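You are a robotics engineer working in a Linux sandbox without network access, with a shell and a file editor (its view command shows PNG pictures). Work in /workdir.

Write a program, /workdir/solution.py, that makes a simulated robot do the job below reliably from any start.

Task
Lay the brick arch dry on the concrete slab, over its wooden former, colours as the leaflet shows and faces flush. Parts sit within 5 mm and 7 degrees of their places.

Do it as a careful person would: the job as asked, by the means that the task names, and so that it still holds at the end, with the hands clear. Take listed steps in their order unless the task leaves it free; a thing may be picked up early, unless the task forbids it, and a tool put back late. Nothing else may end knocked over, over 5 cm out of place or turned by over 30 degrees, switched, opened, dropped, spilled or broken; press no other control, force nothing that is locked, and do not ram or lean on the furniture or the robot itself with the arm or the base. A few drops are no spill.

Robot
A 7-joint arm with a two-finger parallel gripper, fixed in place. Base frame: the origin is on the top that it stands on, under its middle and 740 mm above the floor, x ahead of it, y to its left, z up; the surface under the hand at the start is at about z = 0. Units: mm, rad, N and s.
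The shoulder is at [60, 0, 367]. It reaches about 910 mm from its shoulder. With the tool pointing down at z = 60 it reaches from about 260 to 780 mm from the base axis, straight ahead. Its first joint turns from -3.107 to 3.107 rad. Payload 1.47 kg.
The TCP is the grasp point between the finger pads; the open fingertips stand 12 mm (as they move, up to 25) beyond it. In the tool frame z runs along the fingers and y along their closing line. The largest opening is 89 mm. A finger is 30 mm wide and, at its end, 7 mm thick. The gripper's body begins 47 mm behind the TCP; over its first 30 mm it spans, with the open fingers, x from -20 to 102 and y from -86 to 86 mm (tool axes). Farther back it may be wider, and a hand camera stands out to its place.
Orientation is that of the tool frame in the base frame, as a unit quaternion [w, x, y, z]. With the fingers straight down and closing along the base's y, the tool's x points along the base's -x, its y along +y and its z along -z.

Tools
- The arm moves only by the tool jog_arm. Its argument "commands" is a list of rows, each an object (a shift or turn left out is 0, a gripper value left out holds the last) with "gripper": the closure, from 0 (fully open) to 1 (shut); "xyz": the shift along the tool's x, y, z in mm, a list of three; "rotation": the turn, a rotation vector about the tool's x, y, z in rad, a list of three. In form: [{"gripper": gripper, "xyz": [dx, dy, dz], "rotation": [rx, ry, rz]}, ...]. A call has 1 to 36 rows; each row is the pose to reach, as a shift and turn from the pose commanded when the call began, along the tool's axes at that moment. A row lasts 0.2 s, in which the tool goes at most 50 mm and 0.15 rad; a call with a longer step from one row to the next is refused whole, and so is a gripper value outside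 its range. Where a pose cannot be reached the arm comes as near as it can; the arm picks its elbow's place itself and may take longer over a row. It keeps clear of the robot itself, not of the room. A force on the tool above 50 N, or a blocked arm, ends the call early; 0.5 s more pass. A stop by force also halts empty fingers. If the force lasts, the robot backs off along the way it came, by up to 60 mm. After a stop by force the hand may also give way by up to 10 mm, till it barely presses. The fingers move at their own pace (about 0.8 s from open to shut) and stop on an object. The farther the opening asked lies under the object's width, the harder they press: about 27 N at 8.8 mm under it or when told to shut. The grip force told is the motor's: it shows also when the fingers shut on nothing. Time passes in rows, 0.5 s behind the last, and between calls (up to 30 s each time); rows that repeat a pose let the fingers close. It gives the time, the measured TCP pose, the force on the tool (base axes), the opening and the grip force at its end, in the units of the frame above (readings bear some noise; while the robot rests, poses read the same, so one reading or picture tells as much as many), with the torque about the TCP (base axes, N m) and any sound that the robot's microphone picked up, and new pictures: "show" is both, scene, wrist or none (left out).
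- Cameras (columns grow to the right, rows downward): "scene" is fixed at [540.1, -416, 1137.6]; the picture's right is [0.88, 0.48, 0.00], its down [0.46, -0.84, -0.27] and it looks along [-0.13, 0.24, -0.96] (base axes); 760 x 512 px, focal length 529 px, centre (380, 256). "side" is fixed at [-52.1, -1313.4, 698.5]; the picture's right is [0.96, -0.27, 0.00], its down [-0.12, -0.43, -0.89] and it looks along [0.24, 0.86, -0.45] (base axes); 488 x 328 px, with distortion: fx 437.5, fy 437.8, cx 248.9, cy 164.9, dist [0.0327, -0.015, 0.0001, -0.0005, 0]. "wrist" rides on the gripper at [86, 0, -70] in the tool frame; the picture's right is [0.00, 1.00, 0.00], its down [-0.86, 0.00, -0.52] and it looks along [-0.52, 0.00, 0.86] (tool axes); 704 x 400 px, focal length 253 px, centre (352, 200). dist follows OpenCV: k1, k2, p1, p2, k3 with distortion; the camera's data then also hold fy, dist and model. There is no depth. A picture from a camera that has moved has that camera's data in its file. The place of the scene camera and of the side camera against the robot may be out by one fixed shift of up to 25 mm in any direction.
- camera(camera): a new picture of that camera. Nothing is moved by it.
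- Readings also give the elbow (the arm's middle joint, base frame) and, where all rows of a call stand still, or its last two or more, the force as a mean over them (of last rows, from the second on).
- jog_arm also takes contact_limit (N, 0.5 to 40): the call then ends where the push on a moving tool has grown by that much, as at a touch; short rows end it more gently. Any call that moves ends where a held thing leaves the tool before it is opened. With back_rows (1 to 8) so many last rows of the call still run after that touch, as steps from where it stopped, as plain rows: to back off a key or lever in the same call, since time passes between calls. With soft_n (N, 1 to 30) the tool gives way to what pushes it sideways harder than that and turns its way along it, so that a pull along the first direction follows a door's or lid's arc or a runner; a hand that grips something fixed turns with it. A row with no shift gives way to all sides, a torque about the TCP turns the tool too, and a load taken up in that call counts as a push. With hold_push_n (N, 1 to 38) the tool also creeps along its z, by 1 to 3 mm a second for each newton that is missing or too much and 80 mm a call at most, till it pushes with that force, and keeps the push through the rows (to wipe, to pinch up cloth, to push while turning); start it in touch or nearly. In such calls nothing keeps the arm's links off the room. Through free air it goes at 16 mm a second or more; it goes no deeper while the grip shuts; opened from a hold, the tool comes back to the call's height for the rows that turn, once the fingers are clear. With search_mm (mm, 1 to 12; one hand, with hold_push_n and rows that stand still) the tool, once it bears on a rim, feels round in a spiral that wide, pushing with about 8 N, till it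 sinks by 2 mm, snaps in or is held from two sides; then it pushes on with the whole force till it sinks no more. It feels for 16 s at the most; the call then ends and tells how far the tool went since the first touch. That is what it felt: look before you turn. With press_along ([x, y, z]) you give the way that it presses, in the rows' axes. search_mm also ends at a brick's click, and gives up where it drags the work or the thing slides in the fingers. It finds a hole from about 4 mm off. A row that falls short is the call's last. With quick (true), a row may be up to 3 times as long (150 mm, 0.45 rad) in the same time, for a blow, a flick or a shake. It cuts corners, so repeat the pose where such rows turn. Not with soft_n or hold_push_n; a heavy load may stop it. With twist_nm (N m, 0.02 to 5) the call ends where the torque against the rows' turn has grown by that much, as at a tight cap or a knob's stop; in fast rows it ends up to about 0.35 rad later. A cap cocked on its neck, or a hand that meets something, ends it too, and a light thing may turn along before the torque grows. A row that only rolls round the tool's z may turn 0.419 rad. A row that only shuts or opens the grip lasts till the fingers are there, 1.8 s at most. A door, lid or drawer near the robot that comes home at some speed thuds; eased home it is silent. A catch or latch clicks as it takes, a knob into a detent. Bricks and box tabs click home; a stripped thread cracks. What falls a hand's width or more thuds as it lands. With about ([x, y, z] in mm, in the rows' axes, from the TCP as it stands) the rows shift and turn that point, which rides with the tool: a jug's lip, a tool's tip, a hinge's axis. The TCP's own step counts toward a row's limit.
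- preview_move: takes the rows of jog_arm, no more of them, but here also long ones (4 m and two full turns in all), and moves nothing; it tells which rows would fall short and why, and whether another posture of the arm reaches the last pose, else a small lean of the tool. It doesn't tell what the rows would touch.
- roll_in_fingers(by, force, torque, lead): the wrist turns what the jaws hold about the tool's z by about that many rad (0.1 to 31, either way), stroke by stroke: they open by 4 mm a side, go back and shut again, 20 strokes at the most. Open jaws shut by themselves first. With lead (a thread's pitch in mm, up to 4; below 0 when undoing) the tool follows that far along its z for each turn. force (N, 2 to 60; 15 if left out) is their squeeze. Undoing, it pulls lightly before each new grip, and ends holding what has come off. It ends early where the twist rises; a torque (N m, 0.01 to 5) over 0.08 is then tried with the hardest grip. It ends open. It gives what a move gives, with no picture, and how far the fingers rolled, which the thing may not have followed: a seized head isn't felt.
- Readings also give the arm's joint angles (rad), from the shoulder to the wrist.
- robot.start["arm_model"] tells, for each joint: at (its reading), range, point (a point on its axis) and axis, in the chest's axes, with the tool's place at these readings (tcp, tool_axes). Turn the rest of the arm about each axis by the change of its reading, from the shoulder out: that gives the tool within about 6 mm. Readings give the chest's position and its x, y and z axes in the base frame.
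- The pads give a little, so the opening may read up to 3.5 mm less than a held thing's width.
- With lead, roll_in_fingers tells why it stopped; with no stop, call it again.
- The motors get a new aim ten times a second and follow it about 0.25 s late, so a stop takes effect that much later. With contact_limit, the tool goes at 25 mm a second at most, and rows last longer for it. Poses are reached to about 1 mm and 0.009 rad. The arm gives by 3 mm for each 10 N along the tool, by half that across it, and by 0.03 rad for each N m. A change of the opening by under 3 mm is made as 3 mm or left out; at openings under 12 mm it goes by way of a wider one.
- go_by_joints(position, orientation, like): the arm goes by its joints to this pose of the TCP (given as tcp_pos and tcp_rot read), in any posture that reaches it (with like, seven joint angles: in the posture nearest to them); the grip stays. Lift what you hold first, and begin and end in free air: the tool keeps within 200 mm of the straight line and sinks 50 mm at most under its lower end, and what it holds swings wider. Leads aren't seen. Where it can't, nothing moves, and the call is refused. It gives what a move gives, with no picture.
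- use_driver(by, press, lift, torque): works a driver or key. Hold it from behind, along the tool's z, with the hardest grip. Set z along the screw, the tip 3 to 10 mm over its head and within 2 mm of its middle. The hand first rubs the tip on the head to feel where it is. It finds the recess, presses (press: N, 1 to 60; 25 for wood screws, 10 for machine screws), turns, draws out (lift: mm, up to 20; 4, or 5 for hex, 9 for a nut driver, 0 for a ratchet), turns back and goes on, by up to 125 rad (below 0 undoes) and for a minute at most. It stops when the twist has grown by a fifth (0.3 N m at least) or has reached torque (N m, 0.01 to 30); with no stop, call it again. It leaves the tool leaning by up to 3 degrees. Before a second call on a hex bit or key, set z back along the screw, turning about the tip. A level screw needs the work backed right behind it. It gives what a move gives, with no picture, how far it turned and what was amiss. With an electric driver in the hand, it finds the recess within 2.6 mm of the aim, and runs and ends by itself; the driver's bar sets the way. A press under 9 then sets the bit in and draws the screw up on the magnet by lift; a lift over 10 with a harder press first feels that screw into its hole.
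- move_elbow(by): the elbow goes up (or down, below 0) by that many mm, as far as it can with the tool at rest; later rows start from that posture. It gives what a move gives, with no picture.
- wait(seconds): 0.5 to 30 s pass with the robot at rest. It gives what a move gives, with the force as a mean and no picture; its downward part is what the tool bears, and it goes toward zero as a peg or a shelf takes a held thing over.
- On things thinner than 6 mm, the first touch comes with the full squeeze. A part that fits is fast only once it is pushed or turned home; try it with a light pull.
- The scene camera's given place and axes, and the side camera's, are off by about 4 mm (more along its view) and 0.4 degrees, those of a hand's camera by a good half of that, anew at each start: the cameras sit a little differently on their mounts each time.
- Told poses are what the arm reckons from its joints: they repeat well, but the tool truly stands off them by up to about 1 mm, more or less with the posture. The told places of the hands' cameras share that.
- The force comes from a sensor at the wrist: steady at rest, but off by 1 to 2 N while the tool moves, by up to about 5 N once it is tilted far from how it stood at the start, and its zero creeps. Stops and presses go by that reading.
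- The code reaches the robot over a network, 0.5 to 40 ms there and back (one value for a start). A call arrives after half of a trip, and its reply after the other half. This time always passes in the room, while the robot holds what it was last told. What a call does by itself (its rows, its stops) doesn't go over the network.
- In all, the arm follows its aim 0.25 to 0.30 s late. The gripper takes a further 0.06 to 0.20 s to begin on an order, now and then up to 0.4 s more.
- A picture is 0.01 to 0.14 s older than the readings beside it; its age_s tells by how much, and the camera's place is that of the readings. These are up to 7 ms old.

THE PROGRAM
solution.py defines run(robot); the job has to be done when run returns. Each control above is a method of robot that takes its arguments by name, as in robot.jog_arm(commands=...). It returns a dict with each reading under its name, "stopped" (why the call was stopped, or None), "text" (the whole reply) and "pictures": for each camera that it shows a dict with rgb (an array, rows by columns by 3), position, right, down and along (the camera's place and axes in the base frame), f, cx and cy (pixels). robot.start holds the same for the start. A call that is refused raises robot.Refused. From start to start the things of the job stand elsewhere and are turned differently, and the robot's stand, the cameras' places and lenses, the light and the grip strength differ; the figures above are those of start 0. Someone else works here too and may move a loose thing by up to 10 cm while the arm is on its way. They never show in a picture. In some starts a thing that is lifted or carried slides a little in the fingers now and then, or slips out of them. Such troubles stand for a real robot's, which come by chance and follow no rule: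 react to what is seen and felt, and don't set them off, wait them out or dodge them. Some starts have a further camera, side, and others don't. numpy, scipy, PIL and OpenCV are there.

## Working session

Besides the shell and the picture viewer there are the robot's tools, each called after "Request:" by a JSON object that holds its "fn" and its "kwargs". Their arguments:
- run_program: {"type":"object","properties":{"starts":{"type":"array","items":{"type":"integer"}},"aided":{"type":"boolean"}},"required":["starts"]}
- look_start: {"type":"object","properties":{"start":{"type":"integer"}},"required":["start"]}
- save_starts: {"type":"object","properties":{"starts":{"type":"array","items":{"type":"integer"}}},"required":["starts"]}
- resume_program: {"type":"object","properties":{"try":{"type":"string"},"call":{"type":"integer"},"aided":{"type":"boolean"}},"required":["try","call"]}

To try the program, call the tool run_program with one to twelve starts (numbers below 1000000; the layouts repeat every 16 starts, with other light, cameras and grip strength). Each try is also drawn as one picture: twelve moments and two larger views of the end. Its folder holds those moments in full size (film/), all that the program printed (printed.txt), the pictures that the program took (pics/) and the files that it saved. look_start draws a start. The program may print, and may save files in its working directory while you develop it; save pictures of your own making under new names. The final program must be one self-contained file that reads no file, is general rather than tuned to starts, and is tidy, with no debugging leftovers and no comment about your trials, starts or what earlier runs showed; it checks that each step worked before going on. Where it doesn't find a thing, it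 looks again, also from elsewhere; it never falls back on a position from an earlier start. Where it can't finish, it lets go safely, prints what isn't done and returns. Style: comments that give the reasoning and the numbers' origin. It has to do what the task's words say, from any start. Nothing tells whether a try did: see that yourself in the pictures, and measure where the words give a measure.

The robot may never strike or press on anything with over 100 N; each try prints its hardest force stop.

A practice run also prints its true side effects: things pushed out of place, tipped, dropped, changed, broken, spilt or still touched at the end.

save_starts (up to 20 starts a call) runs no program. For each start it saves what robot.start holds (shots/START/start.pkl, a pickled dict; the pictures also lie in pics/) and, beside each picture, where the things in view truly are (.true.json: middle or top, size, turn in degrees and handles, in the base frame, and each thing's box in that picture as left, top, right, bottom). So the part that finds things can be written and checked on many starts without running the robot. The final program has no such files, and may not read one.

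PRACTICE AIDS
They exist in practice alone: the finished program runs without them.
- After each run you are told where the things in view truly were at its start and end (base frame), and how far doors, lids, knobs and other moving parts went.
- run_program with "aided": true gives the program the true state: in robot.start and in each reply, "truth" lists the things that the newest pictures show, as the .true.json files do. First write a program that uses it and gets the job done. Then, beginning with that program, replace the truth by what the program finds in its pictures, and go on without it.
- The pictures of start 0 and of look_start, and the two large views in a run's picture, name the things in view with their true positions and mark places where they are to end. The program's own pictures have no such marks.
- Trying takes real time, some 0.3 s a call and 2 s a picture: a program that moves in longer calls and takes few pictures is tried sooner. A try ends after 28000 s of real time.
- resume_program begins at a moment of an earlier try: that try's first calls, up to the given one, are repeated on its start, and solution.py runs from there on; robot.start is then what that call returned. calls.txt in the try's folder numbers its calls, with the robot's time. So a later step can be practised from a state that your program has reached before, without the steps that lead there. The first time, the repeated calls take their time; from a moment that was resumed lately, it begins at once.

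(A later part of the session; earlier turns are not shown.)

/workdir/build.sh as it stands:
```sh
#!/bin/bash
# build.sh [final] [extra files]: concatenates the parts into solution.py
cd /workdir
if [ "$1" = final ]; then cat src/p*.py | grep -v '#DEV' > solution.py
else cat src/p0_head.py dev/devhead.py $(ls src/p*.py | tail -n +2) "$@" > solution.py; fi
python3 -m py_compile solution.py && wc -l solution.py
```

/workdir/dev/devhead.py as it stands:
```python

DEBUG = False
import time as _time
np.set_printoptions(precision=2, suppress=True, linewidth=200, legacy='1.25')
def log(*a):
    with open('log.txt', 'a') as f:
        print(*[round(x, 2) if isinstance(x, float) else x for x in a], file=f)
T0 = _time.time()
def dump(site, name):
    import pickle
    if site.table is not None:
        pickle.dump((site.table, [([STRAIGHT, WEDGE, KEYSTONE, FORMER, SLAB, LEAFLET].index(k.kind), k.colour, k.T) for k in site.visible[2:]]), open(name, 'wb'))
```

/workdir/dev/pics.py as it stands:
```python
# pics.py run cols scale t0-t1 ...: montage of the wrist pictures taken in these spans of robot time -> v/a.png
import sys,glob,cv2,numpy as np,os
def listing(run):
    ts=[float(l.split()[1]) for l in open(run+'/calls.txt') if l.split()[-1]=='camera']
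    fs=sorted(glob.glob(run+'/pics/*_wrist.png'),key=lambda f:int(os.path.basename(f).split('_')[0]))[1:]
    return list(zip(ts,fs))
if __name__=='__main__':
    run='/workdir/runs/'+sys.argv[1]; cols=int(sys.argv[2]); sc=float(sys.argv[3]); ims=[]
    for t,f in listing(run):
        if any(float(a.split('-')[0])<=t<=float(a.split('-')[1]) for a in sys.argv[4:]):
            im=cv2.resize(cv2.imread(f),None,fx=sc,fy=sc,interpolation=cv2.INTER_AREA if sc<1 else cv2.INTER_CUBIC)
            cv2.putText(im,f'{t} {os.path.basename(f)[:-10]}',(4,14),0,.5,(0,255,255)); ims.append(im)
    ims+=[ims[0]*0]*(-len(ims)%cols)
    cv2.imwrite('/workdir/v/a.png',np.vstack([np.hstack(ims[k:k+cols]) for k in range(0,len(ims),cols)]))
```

```bash
cd /workdir/dev; python3 pics.py 023_start913 3 0.6 515-620; cat ../src/p6_site.py
```

```text
# ---------------------------------------------------------------------------------------------
# Knowing where everything is
# ---------------------------------------------------------------------------------------------

class Trouble(Exception):
    """The job cannot go on."""


class Site:
    """What is known of the table and of all on it, kept up to date from the wrist camera."""

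    def __init__(self, arm):
        self.arm = arm
        self.balance = self.table = self.wall = self.slab = None
        self.correction = np.eye(4)
        self.fixtures = [STAND, COLUMN]
        self.parts = []
        self.seats = arch_seats(np.eye(4))
        self.held = None        # its pose is in the tool frame
        self.arch_in_doubt = False
        self.queried = []       # parts of the arch that have looked wrong since it last grew

    @property
    def in_hand(self):
        return self.held.at(self.arm.tool @ self.held.T)

    @property
    def visible(self):
        return self.fixtures + self.parts + ([self.in_hand] if self.held else [])

    @property
    def obstacles(self):
        return [self.wall] + self.fixtures + self.parts

    def floor(self, points):
        """The height of the table or the slab under the points."""
        if self.slab is None:
            return np.zeros(len(points))
        local = place(inverse(self.slab.T), points)
        return self.slab.T[2, 3] * (abs(local[:, :2]) < SLAB.corners.max(0)[:2]).all(1)

    def on_slab(self, thing):
        return self.floor(thing.centre[None])[0] > 0

    def settled(self, thing):
        """The thing set flat on the table; None if it leans or lies on something else."""
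        flat = thing.settled()
        distance, angle = thing.error_to(flat.T)
        return flat if distance < 3 and angle < 0.07 else None

    def missing(self):
        """One seat for each part that is known neither on the table nor in the hand."""
        seats = list(self.seats)
        for part in self.parts + [self.held] * bool(self.held):
            taken = next((seat for seat in seats if seat.suits(part)), None)
            seats = [seat for seat in seats if seat is not taken]
        return seats

    def lacks(self, part):
        return any(seat.suits(part) for seat in self.missing())

    def forget(self, part):
        print(f"The {part} is no longer where it was on the",
              "slab." if self.on_slab(part) else "table.")
        self.parts.remove(part)

    def filling(self, seat):
        """The part that sits well in this seat, if any."""
        return next((part for part in self.parts
                     if seat.suits(part) and (part.error_to(seat.T) < GOOD_FIT).all()), None)

    # Getting about

    def go_over(self, goal, onward=()):
        """Move the hand to above the goal; False unless it can go on there and to the poses after.

        The arm picks its posture as it rises, so the swing is planned anew after each rise.
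        """
        arm, cramped = self.arm, False
        if abs(arm.wanted - arm.opening) > 3 and not self.held:
            arm.grip(arm.wanted)
        for _ in range(12):
            way = route(arm.aim, arm.joints, goal, arm.opening, self.held, self.obstacles,
                        self.table)
            if way and way[0] is arm.aim:
                return (all(arm.swing(joints) for joints in way[1])
                        and (not onward or arm.can_follow([goal, *onward])))
            if cramped and not way or way and not arm.line(way[0], 40):
                break
            if not way:
                cramped = True
                self.withdraw()
        log('  NO ROUTE', goal[:3, 3])  #DEV
        return False

    def go_to(self, goal, onward=()):
        return self.go_over(goal, onward) and self.arm.line(goal, 40)

    def withdraw(self):
        """Get the hand out of a tight place, gently and by the roomiest way."""
        arm, obstacles = self.arm, Obstacles(self.obstacles)
        back = -arm.aim[:3, 2]
        ways = [unit(Z + share * back) for share in (0, 0.5, 1, 3, 100)]

        def room(way):
            tools = [shifted(arm.aim, way * distance) for distance in (8, 20, 35, 60)]
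            gaps = [obstacles.hand_gap(T, arm.opening) for T in tools]
            if self.held:
                gaps += [obstacles.gap(place(T @ self.held.T, self.held.kind.skin)) for T in tools]
            return np.minimum(gaps, 10).sum() + 5 * way[2]

        arm.line(shifted(arm.aim, 60 * max(ways, key=room)), contact_limit=20)

    # Taking pictures

    def views_of(self, pictures):
        return [View(p, self.balance, self.correction, p["opening"]) for p in pictures]

    def look(self):
        return self.views_of([self.arm.picture()])[0]

    def pictures_from(self, poses):
        """Pictures from those poses that are in reach and well clear; failing all, from here."""
        obstacles = Obstacles(self.obstacles)
        return [self.arm.picture() for T in poses
                if min(obstacles.hand_gap(T, FULL_OPENING), obstacles.arm_gap(T)) > 25
                and self.go_to(T)] or [self.arm.picture()]

    def tour(self, offset=0.0):
        """Pictures of the whole table: a near ring looking inward, a far ring looking down.

        From 480 mm the hand passes above the leaflet, and a brick is still some 30 pixels wide.
        """
        poses = []
        for radius, lean in ((270, 0.15), (610, 0.5)):
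            ring = [aimed_at(place(pose(SHOULDER * [1, 1, 0], Z * b), X * radius), 480, b, lean)
                    for b in np.arange(120, -121, -5) * DEG + offset]
            ring = [T for T in ring if self.wall.distance(T[:3, 3]) > 150
                    and inside_table(self.table, T[:3, 3]) > -30]
            poses = poses[::-1] + thinned(ring, len(ring) // 6 + 2)
        return self.pictures_from(poses)

    def round_about(self, point, height, slants=None):
        """Pictures of one spot with the TCP that high, at these headings and leans of the hand.

        If none are given: from both sides and from beyond it, as seen from the robot.
        """
        bearing = np.arctan2(point[1], point[0] - SHOULDER[0])
        slants = slants or [(bearing + heading, lean) for heading, lean in (
            (1.5, 0.05), (1.5, 0.8), (0, 0.05), (0, 0.7), (-1.5, 0.8), (-1.5, 0.05))]
        trials = [[aimed_at(point, d, *slant) for d in range(200, 900, 10)] for slant in slants]
        return self.pictures_from([next(T for T in poses if T[2, 3] > height) for poses in trials])

    # Finding things

    def find_table(self, pictures, views_of):
        hues_seen = [hue for hue in (table_hue(picture["rgb"]) for picture in pictures) if hue]
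        if not hues_seen:
            raise Trouble("the table is not to be seen")
        self.balance = np.median(hues_seen, 0)
        views = views_of(pictures)
        self.table = table_outline(views)
        self.wall = wall_behind(self.table)
        return views

    def survey(self):
        """Find the leaflet and the slab, fit the camera's mount to the slab, find the parts."""
        self.find_table([self.arm.robot.start["pictures"]["scene"]],
                        lambda pictures: [View(pictures[0], self.balance)])
        # Until all is known the hand stays well above the leaflet's top, the highest thing here.
        up, upright = raised(self.arm.aim, 370)
        if self.arm.line(up) and upright is not None:
            self.arm.swing(upright)
        pictures = []
        for offset in (0, 12 * DEG, -12 * DEG):
            pictures += self.tour(offset)
            views = self.find_table(pictures, self.views_of)
            leaflet = search(views, self.fixtures, self.table, [LEAFLET], GREY, self.floor,
                             [GREY, BEIGE, RED])
            slab = search(views, self.fixtures + leaflet, self.table, [SLAB], GREY, self.floor)
            if slab and leaflet:
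                break
        else:
            raise Trouble("the slab and the leaflet were not both found")
        slab, leaflet = slab[0], leaflet[0]
        self.fixtures += [leaflet, slab]
        views += self.views_of(self.round_about(slab.centre, 310))
        slab.T = fit_lengthwise(slab, X, views, [leaflet]).T
        self.correction = calibrate(views, [slab], self.fixtures, self.correction)
        self.slab, self.seats = slab, arch_seats(slab.T)
        leaflet.T = fit_lengthwise(leaflet, Y, views, [slab]).T
        log('slab', slab.T[:3, 3], turn_of(slab.T), 'mount', self.correction[:3, 3], turn_of(self.correction) * 1000, len(views), 'leaflet', leaflet.centre, edge_match(leaflet, views, [slab]))  #DEV
        self.find_parts(views)

    def find_parts(self, views, near=None):
        """Search pictures for the missing parts; near a given spot also for ones that lean.

        The former, which is the first sort, is too large to be made out in one close picture.
        """
        def wanted():
            return [seat.kind for seat in self.missing()
                    if seat.colour == colour and seat.kind in family]

        def add(kinds):
            self.parts += search(views, self.visible, self.table,
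                                 [kind for kind in family if kind in kinds], colour, self.floor,
                                 most=len(kinds))

        for colour, family in SORTS[len(views) == 1:]:
            if wanted():
                add(wanted())
            for kind in family:     # one too many of a kind was taken for the wrong one
                alike, seats = ([t for t in things if t.kind is kind and t.colour == colour]
                                for things in (self.parts, self.seats))
                if wanted() and len(alike) > len(seats):
                    self.parts.remove(min(alike, key=lambda p: edge_match(p, views, self.visible)))
                    add(wanted()[:1])
            for kind in wanted() if near is not None else []:
                self.parts += search_anyhow(views, self.visible, self.table, [kind], colour, near)
        log('found', len(self.parts), 'missing', *map(str, self.missing()))  #DEV

    def refit(self, part, views, guesses=()):
        """The part as the pictures show it near its known pose, and how well that matches."""
        flat = self.settled(part)
        others = [thing for thing in (*self.visible, *guesses) if thing is not part]
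        restraint = UNTURNED if part.kind is FORMER and len(views) == 1 else 1

        def fit_from(T):
            spread, axes = ((NEAR_FLAT, None) if flat else
                            (NEARBY * restraint, T @ pose(part.kind.centre)))
            fitted = fit_edges(part.at(T), views, others, spread, axes, reaches=(5, 3, 2, 1.5, 1))
            return fitted, merit(fitted, views, others)

        start = (flat or part).T
        fitted, match = fit_from(start)
        if match < 0.75:        # it may have been knocked farther than one fit reaches
            nudges = itertools.product((-8, 0, 8), (-8, 0, 8), (-0.2, 0, 0.2))
            centred = shifted(start, -part.centre)
            trials = [fit_from(pose(part.centre + (x, y, 0), Z * turn) @ centred)
                      for x, y, turn in nudges]
            best = max(trials, key=lambda trial: trial[1])
            fitted, match = best if best[1] > match + 0.1 else (fitted, match)
        log('  refit', str(part), fitted.centre, 'moved', fitted.centre - part.centre, fitted.error_to(part.T)[1] / DEG, 'match', match, bool(flat))  #DEV
        return fitted, match

    def remeasure(self, part, view):
        """Take a part's pose from a close picture; if it does not show there, forget it."""
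        seen, match = self.refit(part, [view])
        part.T = seen.T
        if match < 0.6:
            self.forget(part)
            self.arch_in_doubt |= self.on_slab(part)
            if not self.on_slab(part):
                self.find_parts([view])
        self.update(view)

    def review(self, views):
        """Forget the loose parts where the pictures show bare table; doubt the arch likewise."""
        for part in list(self.parts):
            share = colour_shares(part, views, self.visible)
            wrong = share @ wrongness([part.colour])
            if self.on_slab(part) and wrong > 0.5 and part not in self.queried:
                log('  doubt', str(part), part.centre, share)  #DEV
                self.queried.append(part)
                self.arch_in_doubt = True
            elif not self.on_slab(part) and share[TABLE] > 0.15:
                log('  gone', str(part), part.centre, share)  #DEV
                self.forget(part)

    def update(self, view):
        """Take in what one picture shows to have moved."""
        count = len(self.parts)
        self.review([view])
        if len(self.parts) < count:
            self.find_parts([view])

    def inspect_arch(self):
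        """Measure all that stands on the slab anew, from its far face, its ends and above."""
        face = self.slab.T[:3, 1] * np.sign(self.slab.T[:3, 1] @ (self.slab.centre - SHOULDER))
        facing = np.arctan2(face[1], face[0])
        slants = [(facing + heading, lean) for heading, lean in (
            (1.3, 0.0), (0.6, -0.3), (0, 0.6), (0, -0.3), (-0.6, -0.3), (-1.3, 0.0))]
        views = self.views_of(self.round_about(place(self.slab.T, Z * 110), 330, slants))
        self.check_arch(views)

    def check_arch(self, views):
        """Bring what is known of the parts on the slab in line with these pictures.

        A part that is there but not known makes those behind it look wrong. So the missing ones
        are sought first, and none is given up before all have been judged.
        """
        for view in views:
            view.camera = inverse(self.drift(view)) @ view.camera
        self.find_at_arch(views)
        verdicts = [(part, self.judged(part, views)) for part in self.parts if self.on_slab(part)]
        count = len(self.parts)
        for part, seen in verdicts:
            if seen:
                part.T = seen.T
            else:
                self.forget(part)
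        self.review(views)
        if len(self.parts) < count:
            self.find_at_arch(views)
        log('  ARCH', [[round(v, 1) for v in min((p.error_to(s.T) / [1, DEG] for p in self.parts if s.suits(p)), key=sum, default=[99])] for s in self.seats])  #DEV
        self.arch_in_doubt = False

    def judged(self, part, views):
        """A part on the slab as the pictures show it; None if they show that it is not there.

        Of a brick in the arch only one face shows, which fixes it poorly. So it is first fitted
        as if it could only slide on its bed. From this far, shifts under 2 mm may be mere noise.
        """
        others = [thing for thing in self.visible if thing is not part]
        if colour_shares(part, views, others).sum() < 0.7:      # it is hidden
            return part
        spread = ON_BED if part.kind in (STRAIGHT, FORMER) else ON_FLANK
        slid = fit_edges(part, views, others, spread, part.T @ pose(part.kind.centre),
                         reaches=(5, 3, 2, 1.5, 1))
        match = merit(slid, views, others)
        if match < 0.75:
            seen, free_match = self.refit(part, views)
            if free_match > max(match + 0.15, 0.72):
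                return seen
        if match > 0.6:
            return slid if (slid.error_to(part.T) > (2, 2 * DEG)).any() else part
        return None

    def find_at_arch(self, views):
        """Search for the missing parts, first in the empty seats, where one may hide another."""
        guesses = [Thing(seat.kind, seat.colour, seat.T) for seat in self.seats
                   if self.lacks(seat) and not overlaps(seat, self.parts)]
        guesses = [guess for guess in guesses
                   if colour_shares(guess, views, self.visible)[guess.colour] > 0.4]
        for guess in guesses:
            seen, match = self.refit(guess, views, guesses)
            if match > 0.72 and self.lacks(seen) and not overlaps(seen, self.parts):
                self.parts.append(seen)
        if self.missing():
            self.find_parts(views, self.slab.centre)

    def recover(self, near, offset):
        """Look for the missing parts round a spot, and failing that all over the table."""
        near = near * [1, 1, 0]
        for take in (lambda: self.round_about(near, 310), lambda: self.tour(offset)):
            if self.missing():
                views = self.views_of(take())
                self.review(views)
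                self.find_parts(views, near)

    # Measuring at close range

    def drift(self, view):
        """The small shift by which this picture shows the slab and the former off their poses.

        It takes out the arm's own error near the seat. Without a plain sight of both it is nil.
        """
        former = self.filling(self.seats[0])
        guide = Thing(SLAB_WITH_FORMER, GREY, self.slab.T)
        others = [thing for thing in self.visible if thing not in (former, self.slab)]
        fitted = fit_edges(guide, [view], others, DRIFT, reaches=(2.5, 1.5, 1, 1))
        log('  drift', place(inverse(guide.T), fitted.T[:3, 3]), turn_of(inverse(guide.T) @ fitted.T) * 1000, edge_match(fitted, [view], others))  #DEV
        plain = former and edge_match(fitted, [view], others) > 0.8
        return fitted.T @ inverse(guide.T) if plain else np.eye(4)

    def fit_held(self, view):
        """The held part's pose in the tool frame as a picture shows it, and how well it matches."""
        expected, pads = self.held.at(view.tool @ self.held.T), view.tool @ pose(Z * 6)

        def slipped(slips):
            return np.array([pads @ pose([x, 0, z], Y * turn * DEG) @ inverse(pads) @ expected.T
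                             for x, z, turn in slips])

        def fit_from(T, reach, spread=IN_FINGERS):
            part = fit_edges(expected.at(T), [view], self.parts, spread, pads,
                             reaches=(reach, 3, 2, 1.5, 1))
            return merit(part, [view], self.parts), inverse(view.tool) @ part.T

        # Of the former little but the round crown shows, so it takes more to prove that it turned.
        restraint, margin = (UNTURNED, 0.12) if expected.kind is FORMER else (1, 0.03)
        first, trials = fit_from(expected.T, 6, IN_FINGERS * restraint), []
        if first[0] < 0.92:     # the two edges of a face seen nearly edge-on are easily mixed up
            trials += [fit_from(T, 3) for T in slipped(3 * np.vstack([np.eye(3), -np.eye(3)]))]
        if max(match for match, _ in [first, *trials]) < 0.8:       # it has slid or turned far
            poses = slipped(itertools.product(range(-24, 25, 4), range(-12, 45, 4),
                                              range(-48, 49, 6)))
            scores = Evidence([view], [expected.colour], []).score(expected.kind, poses, 12)
            trials += [fit_from(poses[k], 6) for k in np.argsort(-scores)[:40:2]]
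        best = max(trials, key=lambda trial: trial[0], default=first)
        match, T = best if best[0] > first[0] + margin else first
        return self.held.at(T), match

    def measure_held(self, view):
        """Measure, in free air, how the part sits in the fingers; False if that does not show."""
        held, match = self.fit_held(view)
        log('  held', held.centre - self.held.centre, turn_of(held.T @ inverse(self.held.T)) / DEG, 'match', match)  #DEV
        if match > 0.5:
            self.held = held
        return match > 0.5

    def has_slid(self, view):
        """Whether another pose in the fingers now fits the picture clearly better, or none does.

        Near the seat the neighbours' edges may mislead a fit, so small changes are not taken up.
        """
        before = merit(self.held.at(view.tool @ self.held.T), [view], self.parts)
        held, match = self.fit_held(view)
        log('  slid?', held.error_to(self.held.T) / [1, DEG], 'match', match, before)  #DEV
        if (held.error_to(self.held.T) > [1.5, 2 * DEG]).any() and match > max(before + 0.12, 0.5):
            self.held = held
            return True
        return max(before, match) < 0.4
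```

View /workdir/v/a.png

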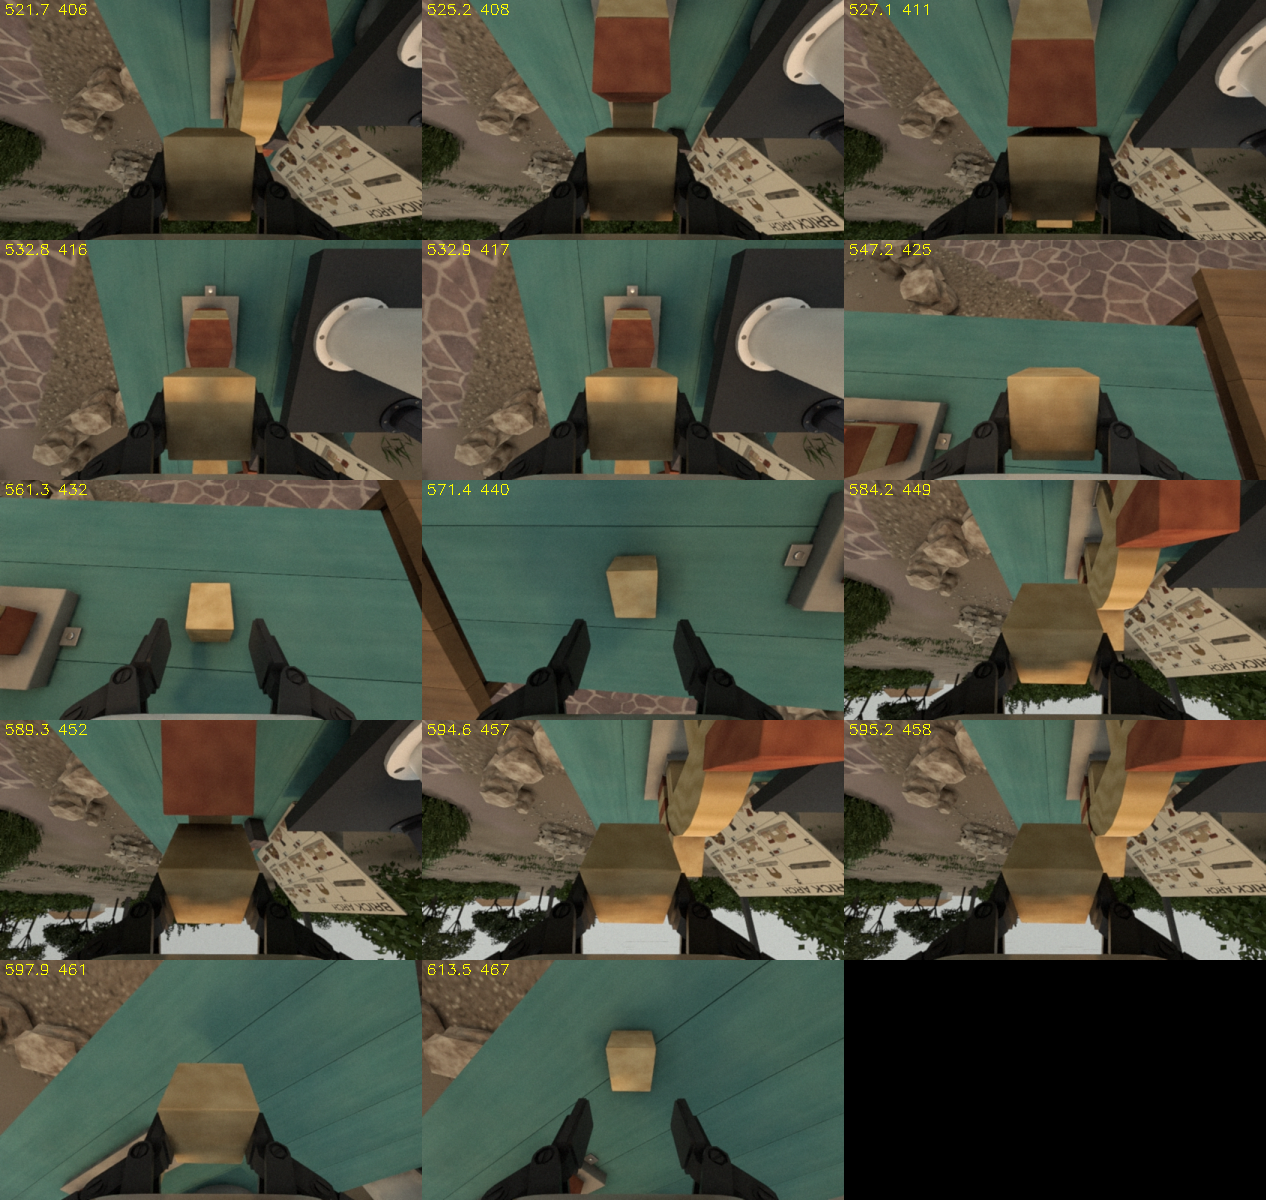

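```bash
cd /workdir; ./build.sh; cat src/p3_vision.py
```

```text
2266 solution.py


# ---------------------------------------------------------------------------------------------
# Seeing
# ---------------------------------------------------------------------------------------------

def hues(rgb):
    """Log ratios red / green and green / blue, which shade hardly changes, and the green."""
    smooth = cv2.GaussianBlur(rgb.astype(np.float32), (0, 0), 0.8)
    red, green, blue = np.moveaxis(np.log(smooth + 6), 2, 0)
    return red - green, green - blue, smooth[..., 1]


def table_hue(rgb):
    """The hues of the blue-green table, which serve as a white balance; None if little shows."""
    warm, yellow, green = hues(rgb)
    table = (warm < -0.08) & (yellow < 0.3) & (green > 30)      # no part has more green than red
    return (np.median(warm[table]), np.median(yellow[table])) if table.mean() > 0.08 else None


def wrongness(colours):
    """How much each colour counts against a thing of these colours; shaded beige may look grey."""
    against = 1.0 - np.isin(np.arange(UNSEEN), colours)
    against[GREY] *= 0.3 if BEIGE in colours else 1
    return against


class View:
    """One picture, with each pixel sorted by its colour."""

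    def __init__(self, picture, balance, correction=np.eye(4), opening=None):
        self.rgb = picture["rgb"].astype(np.float32)
        self.told = frame(picture["position"], picture["right"], picture["down"], picture["along"])
        self.camera = self.told @ correction
        self.tool = self.told @ inverse(MOUNT)
        self.focal, self.middle = picture["f"], np.array([picture["cx"], picture["cy"]]) - 0.5
        self.size = np.array(self.rgb.shape[1::-1])
        # Against the table, red lies at (0.95, 0.25), beige and wood at (0.53, 0.28), and stone,
        # concrete and metal at (0.45, 0). The borders are drawn about halfway between, and
        # slanted, because shade may be bluish and then lowers both hues by up to 0.2.
        warm, yellow, _ = hues(picture["rgb"])
        warm, yellow = warm - balance[0], yellow - balance[1]
        borders = [(warm < 0.23 + 0.6 * np.minimum(yellow, 0)) & (yellow < 0.2),
                   warm > 0.65 + 0.3 * yellow, yellow > 0.3 * warm - 0.03]
        self.colours = np.select(borders, [TABLE, RED, BEIGE], GREY).astype(np.uint8)
        self.hand = []
        if opening is not None:
            self.size[1] -= 22      # the gripper's body may show along the lower edge
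            self.colours[self.size[1]:] = UNSEEN
            self.hand = [Thing(Kind("fingers", hand_at(self.tool, opening).kind.solids[:4]), GREY,
                               hand_at(self.tool, opening).T)]

    @property
    def eye(self):
        return self.camera[:3, 3]

    def project(self, points):
        """Pixel positions and depths."""
        local = (points - self.eye) @ self.camera[:3, :3]
        depth = local[..., 2]
        return local[..., :2] * (self.focal / np.maximum(depth, 5))[..., None] + self.middle, depth

    def shows(self, points, margin=0):
        pixels, depth = self.project(points)
        return ((pixels >= margin) & (pixels <= self.size - 1 - margin)).all(-1) & (depth > 25)

    def sample(self, image, points):
        """The image's values where the points appear; 0 outside the picture."""
        u, v = np.clip(np.rint(self.project(points)[0]), 0, self.size - 1).astype(int).T
        return image[v, u] * self.shows(points)

    def cover(self, corners, mask=None):
        """Add the patch that a convex set of corners covers to a mask."""
        mask = np.zeros(self.colours.shape, np.uint8) if mask is None else mask
        depth = self.project(corners)[1] - 15
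        if (depth < 0).any() and (depth > 0).any():     # cut off what lies behind the lens
            a, b = corners[depth > 0, None], corners[depth < 0]
            share = depth[depth > 0, None] / (depth[depth > 0, None] - depth[depth < 0])
            corners = np.vstack([a[:, 0], (a + (b - a) * share[..., None]).reshape(-1, 3)])
        if (depth > 0).any():
            hull = cv2.convexHull(np.rint(self.project(corners)[0] * 8).astype(np.int32))
            cv2.fillConvexPoly(mask, hull, 1, shift=3)
        return mask

    def outline(self, things, grow=0):
        """The pixels that these things cover, grown (or shrunk) by so many pixels."""
        mask = np.zeros(self.colours.shape, np.uint8)
        for thing in things:
            for solid in thing.kind.body:
                self.cover(place(thing.T, solid.corners), mask)
        change = cv2.dilate if grow > 0 else cv2.erode
        return change(mask, np.ones((2 * abs(grow) + 1,) * 2, np.uint8)) > 0

    def evidence(self, colours, known, table=None):
        """+1 for pixels of these colours, down to -1 for others, 0 for those that tell nothing."""
        against = wrongness(colours)
        weight = np.r_[(against == 0) - against, 0].astype(np.float32)[self.colours]
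        weight[self.outline(self.hand, 7)] = 0
        weight[self.outline([t for t in known if t.colour in colours or t.kind is LEAFLET], 3)] = 0
        # A known thing of another colour may hide what is sought, or be hidden by it.
        weight[self.outline([t for t in known if t.kind is not SLAB], 2) & (weight < 0)] = 0
        if table is not None:       # the ground beyond the table has the bricks' colours
            weight[self.cover(table) == 0] = 0
        return weight

    def in_line_with(self, thing, others):
        """Those of the others that are near enough to the line of sight to hide some of it."""
        sight = thing.centre - self.eye
        others = [other for other in others if other.T is not thing.T]
        centres = np.reshape([other.centre for other in others], (-1, 3)) - self.eye
        share = np.clip(centres @ sight / (sight @ sight), 0, 1)
        miss = np.linalg.norm(centres - share[:, None] * sight, axis=1) - share * thing.kind.radius
        return [other for other, by in zip(others, miss) if by < other.kind.extent]

    def edges(self, thing, others, reach):
        """Look for a thing's visible edges within about reach pixels of where they should be.

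        For points along them: the point, the pixels it moves across the edge for each mm,
        the pixels by which the edge was found off, the contrast there, and whether the point
        is on the thing's outline.
        """
        eye = place(inverse(thing.T), self.eye)
        ends, outer = [*thing.kind.lines], [False] * len(thing.kind.lines)
        for solid in thing.kind.solids:
            a, b, f, g = solid.edges.T
            sight = unit(eye - (solid.corners[a] + solid.corners[b]) / 2)
            facing = np.sort([(sight * solid.normals[k]).sum(1) for k in (f, g)], 0)
            # A blunt edge does not show, and one beside a face that is seen nearly edge-on
            # could be mistaken for its neighbour.
            rim = (facing[0] <= 0) & (facing[1] > 0)
            plain = rim | (facing[0] > 0.12) & ((solid.normals[f] * solid.normals[g]).sum(1) < 0.7)
            ends += zip(solid.corners[a[plain]], solid.corners[b[plain]])
            outer += list(rim[plain])
        points, tangents, which = [np.zeros((0, 3))], [], []
        for k, (a, b) in enumerate(place(thing.T, ends)):
            length = np.linalg.norm(np.subtract(*self.project(np.array([a, b]))[0]))
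            shares = np.linspace(0, 1, int(min(length, 900) / 3) + 1)[1:-1, None]
            points.append(a + (b - a) * shares)
            tangents += [unit(b - a)] * len(shares)
            which += [k] * len(shares)
        points = np.vstack(points)
        seen = self.shows(points, 5) & ~thing.hides(self.eye, points, -0.2)
        local = place(inverse(thing.T), points)
        seen &= sum(solid.distance(local) < 0.1 for solid in thing.kind.body) < 2
        for other in [*self.hand, *self.in_line_with(thing, others)]:
            if seen.any():
                seen[seen] = ~other.hides(self.eye, points[seen], 2 if other in self.hand else -1)
        if not seen.any():
            return np.zeros((0, 3)), np.zeros((0, 3)), np.zeros(0), np.zeros(0), np.zeros(0, bool)
        points, tangents, which = points[seen], np.array(tangents)[seen], np.array(which)[seen]
        drawn = which < len(thing.kind.lines)

        pixels, depth = self.project(points)
        along = unit(self.project(points + tangents)[0] - pixels)
        across = along[:, ::-1] * [1, -1]
        steps = np.arange(-np.ceil(3 * reach) - 2, np.ceil(3 * reach) + 2.1, 0.5)
        profile = 0
        for aside in (-1.2, 0, 1.2):
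            at = ((pixels + aside * along)[:, None] + across[:, None] * steps[:, None])
            profile += cv2.remap(self.rgb, at.astype(np.float32), None, cv2.INTER_CUBIC,
                                 borderMode=cv2.BORDER_REPLICATE) / 3
        before, here, after, steps = profile[:, :-4], profile[:, 2:-2], profile[:, 4:], steps[2:-2]
        contrast = np.where(drawn[:, None], (before + after - 2 * here).sum(2).clip(0),
                            np.linalg.norm(after - before, axis=2))
        left, mid, right = contrast[:, :-2], contrast[:, 1:-1], contrast[:, 2:]
        peaks = np.sqrt(mid) * ((mid > left) & (mid >= right))
        best = (peaks * np.exp(-0.5 * (steps[1:-1] / reach) ** 2)).argmax(1)
        left, mid, right = (c[np.arange(len(best)), best] for c in (left, mid, right))
        vertex = 0.5 * (left - right) / np.minimum(left + right - 2 * mid, -1e-6)
        offset = steps[1:-1][best] + 0.5 * np.clip(vertex, -1, 1)
        slope = np.c_[self.focal * across, -((pixels - self.middle) * across).sum(1)]
        slope = slope / depth[:, None] @ self.camera[:3, :3].T
        return points, slope, offset, mid, np.array(outer)[which]


def motion_rows(points, slope, axes):
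    """How the edge points move across their edges with a shift and turn in the frame axes."""
    lever = np.cross(points - axes[:3, 3], slope)
    return np.c_[slope @ axes[:3, :3], lever @ axes[:3, :3]]


def solve(rows, offsets, contrast, reach, spread, so_far):
    """Least squares for a step, with stray and faint edges weighed down.

    spread is how far each unknown may be expected to go in all, so_far how far it has gone.
    """
    step = np.zeros(len(spread))
    trust = np.clip((contrast - 5) / 25, 0, 1)      # 5 levels are grain, 30 are a plain edge
    for width in (reach, reach / 2, reach / 3, reach / 3):
        weight = trust / (1 + ((offsets - rows @ step) / max(width, 0.4)) ** 2)
        step = np.linalg.solve((rows.T * weight) @ rows + np.diag(spread ** -2.0),
                               (rows.T * weight) @ offsets - so_far * spread ** -2.0)
    return step


# How far a pose may be off (mm along, then rad about three axes): flat on the table, or anyhow.
ON_TABLE = np.array([20, 20, 0.2, 0.001, 0.001, 0.5])
ANYHOW = np.array([20, 20, 20, 0.3, 0.3, 0.3])
# Seen again: a part anywhere, a part on the table, and the slab.
NEARBY = np.array([4, 4, 4, 0.06, 0.06, 0.06])
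NEAR_FLAT = np.array([20, 20, 0.3, 0.003, 0.003, 0.5])
DRIFT = np.array([0.7, 0.7, 0.4, 0.0007, 0.0007, 0.002])
# In its own axes: a brick in a pier, and a wedge in the ring.
ON_BED = np.array([3, 3, 0.4, 0.005, 0.005, 0.045])
ON_FLANK = np.array([0.4, 3, 3, 0.045, 0.005, 0.005])
# In the tool's axes: a part between the pads can only slide along them and turn on them.
IN_FINGERS = np.array([10, 1, 10, 0.01, 0.3, 0.01])
# Seen edge-on, the former's round crown tells next to nothing of a turn about its own axis, y.
UNTURNED = np.array([1, 1, 1, 1, 0.007, 1])


def fit_edges(thing, views, others, spread, axes=None, reaches=(3, 2, 1.5, 1, 1)):
    """The thing, moved till its edges lie on those in the pictures."""
    axes = pose(thing.centre) if axes is None else axes
    start, so_far = inverse(axes) @ thing.T, np.zeros(6)
    for reach in reaches:
        points, slope, offsets, contrast, _ = map(
            np.concatenate, zip(*(view.edges(thing, others, reach) for view in views)))
        rows = motion_rows(points, slope, shifted(axes, axes[:3, :3] @ so_far[:3]))
        so_far = so_far + solve(rows, offsets, contrast, reach, spread, so_far)
        thing = thing.at(axes @ pose(so_far[:3], so_far[3:]) @ start)
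    return thing


def edge_match(thing, views, others):
    """The share of a thing's visible edges that the pictures show within 1.3 pixels.

    An inner edge between two faces that are lit alike does not show, so it counts little.
    """
    _, _, offsets, contrast, outer = map(
        np.concatenate, zip(*(view.edges(thing, others, 2) for view in views)))
    found = (abs(offsets) < 1.3) & (contrast > 8)
    return found.sum() / (np.where(found | outer, 1, 0.4).sum() + 5)


def fit_lengthwise(thing, axis, views, others):
    """The best fit of a long thing, tried by steps along it, since its long edges fit anywhere."""
    trials = [fit_edges(thing.at(thing.T @ pose(axis * shift)), views, others, ON_TABLE,
                        reaches=(4, 2)) for shift in range(-40, 41, 10)]
    return max(trials, key=lambda trial: edge_match(trial, views, others))


def colour_shares(thing, views, others):
    """How much of each colour the pictures show where the thing should be in plain sight.

    A few points prove nothing, so the shares add up to 1 only where there are many.
    """
    counts = np.zeros(UNSEEN + 1)
    skin = place(thing.T, thing.kind.skin)
    for view in views:
        if view.shows(skin).any():
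            plain = view.outline([thing], -3) & ~view.outline(view.hand, 7)
            points = skin[view.sample(plain, skin) & ~thing.hides(view.eye, skin, -0.2)]
            for other in view.in_line_with(thing, others):
                points = points[~other.hides(view.eye, points, 3)]
            counts += np.bincount(view.sample(view.colours, points), minlength=UNSEEN + 1)
    return counts[:UNSEEN] / (counts[:UNSEEN].sum() + 2)


def merit(thing, views, others):
    """How well the pictures bear a pose out: its edge match, less its share of wrong colours.

    A right pose in plain sight comes to about 0.9, and one with only its long edges right to
    about 0.5. The thresholds that are used with this measure lie between the two.
    """
    share = colour_shares(thing, views, others)
    return edge_match(thing, views, others) - share @ wrongness([thing.colour])


# The slab is sought before the camera's mount is known, the leaflet only as an obstacle.
LEAST_MATCH = {SLAB: 0.55, LEAFLET: 0.1, FORMER: 0.55}


class Evidence:
    """How much of the right colour, less how much of a wrong one, a pose's outline holds.

    Sums along the picture's rows turn the sum over an outline into one along its rim.
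    """

    def __init__(self, views, colours, known, table=None):
        self.views = views
        self.weights = [view.evidence(colours, known, table) for view in views]
        self.sums = [np.pad(np.cumsum(w, 1), ((1, 1), (1, 0))) for w in self.weights]

    def about(self, thing, most=7):
        """The same evidence, from only those views that show most of the thing."""
        points = place(thing.T, thing.kind.skin[::5])
        worth = [abs(view.sample(weight, points)).mean() / np.linalg.norm(thing.centre - view.eye)
                 for view, weight in zip(self.views, self.weights)]
        best = [k for k in np.argsort(worth)[-most:] if worth[k] > 0.15 * max(worth)]
        few = copy.copy(self)
        few.views, few.weights, few.sums = ([items[k] for k in best]
                                            for items in (self.views, self.weights, self.sums))
        return few

    def votes(self, points):
        return sum(view.sample(w, points) for view, w in zip(self.views, self.weights))

    def score(self, kind, poses, samples=4):
        """In square mm, summed over the views, for each of many poses."""
        turns, origins = poses[:, :3, :3], poses[:, :3, 3]
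        centres = turns @ kind.centre + origins
        shares = ((np.arange(samples) + 0.5) / samples)[:, None]
        total = np.zeros(len(poses))
        for view, sums in zip(self.views, self.sums):
            inside = np.flatnonzero(view.shows(centres, -1.2 * kind.radius))
            if not len(inside):
                continue
            R, t = turns[inside], origins[inside, None]
            scale = (view.project(centres[inside])[1] / view.focal) ** 2
            for solid in kind.solids:
                a, b, f, g = solid.edges.T
                corners = (R.reshape(-1, 3) @ solid.corners.T).reshape(len(R), 3, -1)
                pixels = view.project(corners.transpose(0, 2, 1) + t)[0].astype(np.float32)
                front = (((view.eye - t) @ R)[:, 0] @ solid.normals.T > solid.offsets).astype(int)
                which, edge = np.nonzero(front[:, f] - front[:, g])
                start, end = pixels[which, a[edge]], pixels[which, b[edge]]
                at = np.rint(start[:, None] + (end - start)[:, None] * shares + [0.5, 1])
                u, v = np.clip(at, 0, np.array(sums.shape[::-1]) - 1).astype(int).T
                rim = (sums[v, u].mean(0) * (end - start)[:, 1]
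                       * (front[which, f[edge]] - front[which, g[edge]]))
                total[inside] += np.bincount(which, rim, len(inside)) * scale
        return total

    def climb(self, thing, steps, axes=None, rounds=7):
        """The pose nearby with the best score; steps are the first strides for six freedoms."""
        axes = pose(thing.centre) if axes is None else axes
        moves = np.array(list(itertools.product(*[(0, -s, s) if s else (0,) for s in steps])))
        samples = int(thing.kind.radius / 12) + 5
        for _ in range(rounds):
            nudges = np.tile(np.eye(4), (len(moves), 1, 1))
            nudges[:, :3, :3] = Rotation.from_rotvec(moves[:, 3:]).as_matrix()
            nudges[:, :3, 3] = moves[:, :3]
            poses = axes @ nudges @ inverse(axes) @ thing.T
            best = self.score(thing.kind, poses, samples).argmax()
            thing, axes = thing.at(poses[best]), axes @ nudges[best]
            moves = moves * (0.5 if best == 0 else 0.85)
        return thing

    def agreement(self, thing):
        """The share of the telling pixels within its outline that have its colour."""
        bare = Thing(Kind("", thing.kind.solids), thing.colour, thing.T)
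        inside = np.concatenate([weight[view.outline([bare], -2)]
                                 for view, weight in zip(self.views, self.weights)])
        return (inside > 0).sum() / (abs(inside).sum() + 10)


def search(views, known, table, kinds, colour, floor, colours=None, most=1):
    """Find things of these kinds and this colour that are not among the known ones.

    Every stance is tried at every heading wherever the pictures have the colour to spare. At
    the best place each stance is fitted by its edges, and the best match is taken if it is good.
    floor(points) gives the height of what a thing would rest on.
    """
    colours = colours or [colour]
    evidence = Evidence(views, colours, known, table)
    size = kinds[0].radius
    pitch, turn = (8, 15) if size < 80 else (15, 10)        # mm and degrees between trials
    grid = table_grid(table, pitch, 5)
    grid[:, 2] = floor(grid)
    trials = []
    for kind in kinds:
        for stance in kind.stances + kind.leanings:
            twofold = any(np.allclose((stance @ S)[2], stance[2]) for S in kind.symmetries[1:])
            headings = np.array([pose(turn=Z * a * DEG)
                                 for a in range(0, 180 if twofold else 360, turn)])
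            spots = grid
            for aside in (0 * X, 9 * X, -9 * X, 9 * Y, -9 * Y):
                spots = spots[evidence.votes(spots + place(stance, kind.centre) + aside) > 0]
            if len(spots):
                poses = np.tile(headings @ stance, (len(spots), 1, 1))
                poses[:, :3, 3] += np.repeat(spots, len(headings), 0)
                centres = np.repeat(spots[:, :2], len(headings), 0)
                scores = evidence.score(kind, poses, int(size / 25) + 2)
                trials.append((kind, poses, centres, scores))

    found = []
    for _ in range(2 * most + 4):
        tops = [scores.max() for *_, scores in trials]
        # In a single picture a whole thing covers about the square of its radius.
        if len(found) == most or max(tops, default=0) < 0.4 * size ** 2:
            break
        _, _, centres, scores = trials[np.argmax(tops)]
        spot = centres[scores.argmax()]
        guesses = []
        for kind, poses, centres, scores in trials:
            near = np.linalg.norm(centres - spot, axis=1) < 0.7 * size
            near &= scores > 0.6 * max(tops)
            poses, scores = poses[near], scores[near]
            while scores.any():     # the best pose for each heading that is truly another
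                best = poses[scores.argmax()]
                guesses.append((scores.max(), Thing(kind, colour, best)))
                for S in kind.symmetries:
                    scores[(poses[:, :3, :3] * (best @ S)[:3, :3]).sum((1, 2)) > 2.2] = 0
        guesses = [guess for _, guess in sorted(guesses, key=lambda pair: -pair[0])[:12]]
        thing = best_guess(guesses, evidence, known + found, ON_TABLE)
        if thing is not None:
            found.append(thing)
            evidence = Evidence(views, colours, known + found, table)
        for kind, poses, centres, scores in trials:
            gap = np.linalg.norm(centres - (spot if thing is None else thing.centre[:2]), axis=1)
            scores[gap < 0.8 * size] = 0
            again = (gap < 3 * size) & (scores > 0)
            if thing is not None and again.any():
                scores[again] = evidence.score(kind, poses[again])
    return found


def search_anyhow(views, known, table, kinds, colour, near):
    """Find one thing that leans or lies on something else, within 300 mm of a point.

    Its place is where most pictures have its colour to spare; there all turns are tried.
    """
    evidence = Evidence(views, [colour], known, table)
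    size = kinds[0].radius
    grid = table_grid(table, 12, 0)
    grid = grid[np.linalg.norm((grid - near)[:, :2], axis=1) < 300]
    grid = (grid + np.arange(15, 320, 12)[:, None, None] * Z).reshape(-1, 3)
    grid = grid[evidence.votes(grid) > 1]
    grid = grid[np.min([thing.distance(grid) for thing in known], 0) > 8]
    votes = sum(evidence.votes(grid + 9 * aside) for aside in (X, -X, Y, -Y, Z, -Z))
    turns = Rotation.random(1200, random_state=0).as_matrix()
    for _ in range(3):
        if votes.max(initial=0) < 10:
            break
        spot = grid[votes.argmax()]
        close = np.linalg.norm(grid - spot, axis=1) < size
        spot = grid[close & (votes > 0.75 * votes.max())].mean(0)
        votes[close] = 0
        guesses = []
        for kind in kinds:
            poses = np.tile(np.eye(4), (len(turns), 1, 1))
            poses[:, :3, :3], poses[:, :3, 3] = turns, spot - turns @ kind.centre
            guesses += [Thing(kind, colour, poses[k])
                        for k in np.argsort(-evidence.score(kind, poses))[:10]]
        thing = best_guess(guesses, evidence, known, ANYHOW)
        if thing:
            return [thing]
    return []


def best_guess(guesses, evidence, known, spread):
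    """The guess that fits best, once moved within the spread; None if even that fits badly."""
    size = guesses[0].kind.radius
    evidence = evidence.about(guesses[0])
    views = evidence.views
    steps = np.array([4, 4, 4, 5 / size, 5 / size, 5 / size]) * (spread >= ANYHOW)
    guesses = [evidence.climb(guess, steps) for guess in guesses]
    scores = np.array([evidence.score(guess.kind, guess.T[None], 12)[0] for guess in guesses])
    best = (0, 0, None)
    for k in np.argsort(-scores)[:6]:
        if views and scores[k] > 0.8 * scores.max():
            leans = 0.01 < abs(guesses[k].T[2, 1]) < 0.99       # then its tilt is only a guess
            fitted = fit_edges(guesses[k], views, known, ANYHOW if leans else spread)
            match = edge_match(fitted, views, known)
            worth = match * evidence.score(fitted.kind, fitted.T[None], 12)[0]
            if worth > best[0] and not overlaps(fitted, known):
                best = (worth, match, fitted)
    _, match, thing = best
    if DEBUG: log('guess', thing and (thing.kind.name, thing.colour, thing.centre.round(), thing.T[2, :3].round(2), evidence.agreement(thing).round(2)), round(match, 2), spread is ANYHOW)  #DEV
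    if match < LEAST_MATCH.get(guesses[0].kind, 0.68) or evidence.agreement(thing) < 0.85:
        return None
    return thing


def overlaps(thing, others):
    """Whether a thing would reach into the table or another, by more than a fit may be off."""
    points = place(thing.T, np.vstack([thing.kind.skin, thing.kind.centre]))
    return points[:, 2].min() < -5 or any(other.distance(points).min() < -7 for other in others
                                          if other.kind is not LEAFLET)


def table_outline(views):
    """The corners of the rectangle round the robot's foot and all that shows of the table's top."""
    axis = np.arange(-1200, 1200, 6.0)
    grid = np.array(np.meshgrid(axis, axis, [0.0])).reshape(3, -1).T
    seen = sum(view.sample((view.colours == TABLE) & ~view.outline(view.hand, 7), grid)
               for view in views) + (np.linalg.norm(grid, axis=1) < 125)
    solid = cv2.morphologyEx((seen > 0).reshape(len(axis), -1).astype(np.uint8), cv2.MORPH_OPEN,
                             np.ones((7, 7), np.uint8))
    _, labels, stats, _ = cv2.connectedComponentsWithStats(solid)
    areas = np.r_[0, stats[1:, cv2.CC_STAT_AREA]]
    top = grid[(areas > 0.02 * areas.max())[labels].ravel()]
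    return np.c_[cv2.boxPoints(cv2.minAreaRect(top[:, :2].astype(np.float32))), np.zeros(4)]


def inside_table(table, points):
    """How far the points lie within the table's edges."""
    sides = unit(np.roll(table, -1, 0) - table)
    reach = (np.asarray(points) - table.mean(0)) @ sides.T
    return (((table - table.mean(0)) @ sides.T).max(0) - reach).min(-1)


def table_grid(table, pitch, margin):
    x, y = (np.arange(table[:, k].min(), table[:, k].max(), pitch) for k in (0, 1))
    grid = np.array(np.meshgrid(x, y, [0.0])).reshape(3, -1).T
    return grid[inside_table(table, grid) > margin]


def wall_behind(table):
    """Posts stand along the long edge by the robot's foot: all beyond it counts as a wall."""
    sides = np.roll(table, -1, 0) - table
    outward = unit(np.roll(sides, 1, 0))
    distance = (outward * table).sum(1)
    rear = min(np.argsort(np.linalg.norm(sides, axis=1))[2:], key=distance.__getitem__)
    axes = frame(outward[rear] * distance[rear], outward[rear], np.cross(Z, outward[rear]), Z)
    return Thing(Kind("wall", [box(-15, 900, -1500, 1500, 0, 1500)]), GREY, axes)


def calibrate(views, things, others, correction):
    """Fit the camera's place on the hand together with things that rest on the table.

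    The mount is told to be off by some 2.5 mm and 0.004 rad, and the arm by up to 1 mm, which
    gives each view a little freedom of its own. Returns the correction; the things are moved.
    """
    spread = np.r_[[2.5] * 3, [0.004] * 3, np.tile([0.4] * 3 + [0.001] * 3, len(views)),
                   np.tile([20, 20, 0.7, 0.002, 0.002, 0.5], len(things))]
    so_far = np.r_[correction[:3, 3], turn_of(correction), np.zeros(len(spread) - 6)]
    axes = [pose(thing.centre) for thing in things]
    starts = [inverse(A) @ thing.T for A, thing in zip(axes, things)]
    for reach in (4, 3, 2, 1.5, 1, 1, None):
        mount, *shifts = [pose(v[:3], v[3:]) for v in so_far.reshape(-1, 6)]
        for view, own in zip(views, shifts):
            view.camera = view.told @ mount @ (own if reach else np.eye(4))
        for thing, A, start, shift in zip(things, axes, starts, shifts[len(views):]):
            thing.T = A @ shift @ start
        if reach is None:
            return mount
        found = []
        for (i, view), (k, thing) in itertools.product(enumerate(views), enumerate(things)):
            points, slope, offsets, contrast, _ = view.edges(thing, [*things, *others], reach)
            rows = np.zeros((len(points), len(spread) // 6, 6))
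            rows[:, 0] = rows[:, 1 + i] = -motion_rows(points, slope, view.camera)
            rows[:, 1 + len(views) + k] = motion_rows(points, slope, axes[k])
            found.append((rows.reshape(len(points), len(spread)), offsets, contrast))
        so_far = so_far + solve(*map(np.concatenate, zip(*found)), reach, spread, so_far)
```

Request:
{"fn": "run_program", "kwargs": {"starts": [913]}}

```text
start 913: the program ran to its end; ended at 750 s after 533 calls; force stops 0; side effects: none; picture: runs/024_start913/film.png
truly, at the start (base frame, mm): wooden former middle [197.0, -271.0, 87.0], turned 84.0 degrees; red straight brick middle [510.0, 138.0, 15.0], turned -74.0 degrees; red straight brick middle [419.0, 160.0, 15.0], turned -62.0 degrees; beige straight brick middle [458.0, 23.0, 15.0], turned 64.0 degrees; beige straight brick middle [477.0, 393.0, 15.0], turned -82.0 degrees; red straight brick middle [462.0, -167.0, 15.0], turned -68.0 degrees; red straight brick middle [438.0, 256.0, 15.0], turned -33.0 degrees; beige wedge brick middle [315.0, -133.0, 20.0], turned 85.0 degrees; beige wedge brick middle [299.0, 403.0, 20.0], turned 73.0 degrees; red wedge brick middle [302.0, -262.0, 20.0], turned 106.0 degrees; red wedge brick middle [297.0, 510.0, 20.0], turned 57.0 degrees; beige wedge brick middle [476.0, -291.0, 33.0], turned -60.0 degrees; beige wedge brick middle [393.0, 477.0, 33.0], turned 148.0 degrees; red wedge brick middle [197.0, 511.0, 33.0], turned 25.0 degrees; red wedge brick middle [177.0, 424.0, 33.0], turned 84.0 degrees; grey keystone middle [170.0, 337.0, 42.0], turned 73.0 degrees
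truly, at the end (base frame, mm): wooden former middle [305.0, 110.0, 109.0], turned -90.0 degrees; red straight brick middle [306.0, 233.0, 97.0], turned -90.0 degrees; red straight brick middle [306.0, -12.0, 37.0], turned -90.0 degrees; beige straight brick middle [306.0, -12.0, 67.0], turned 90.0 degrees; beige straight brick middle [306.0, 232.0, 67.0], turned -90.0 degrees; red straight brick middle [306.0, -12.0, 97.0], turned 90.0 degrees; red straight brick middle [306.0, 232.0, 37.0], turned 90.0 degrees; beige wedge brick middle [306.0, -8.0, 132.0], turned 90.0 degrees; beige wedge brick middle [306.0, 228.0, 132.0], turned 90.0 degrees; red wedge brick middle [306.0, 7.0, 170.0], turned 90.0 degrees; red wedge brick middle [306.0, 213.0, 170.0], turned 90.0 degrees; beige wedge brick middle [306.0, 33.0, 202.0], turned 90.0 degrees; beige wedge brick middle [306.0, 187.0, 201.0], turned -90.0 degrees; red wedge brick middle [306.0, 151.0, 222.0], turned -90.0 degrees; red wedge brick middle [307.0, 70.0, 223.0], turned 90.0 degrees; grey keystone middle [307.0, 112.0, 239.0], turned 90.0 degrees
A grasp has come to nothing.
The red straight brick is no longer where it was on the table.
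The grey keystone is no longer where it was on the table.
The arch is laid.
```

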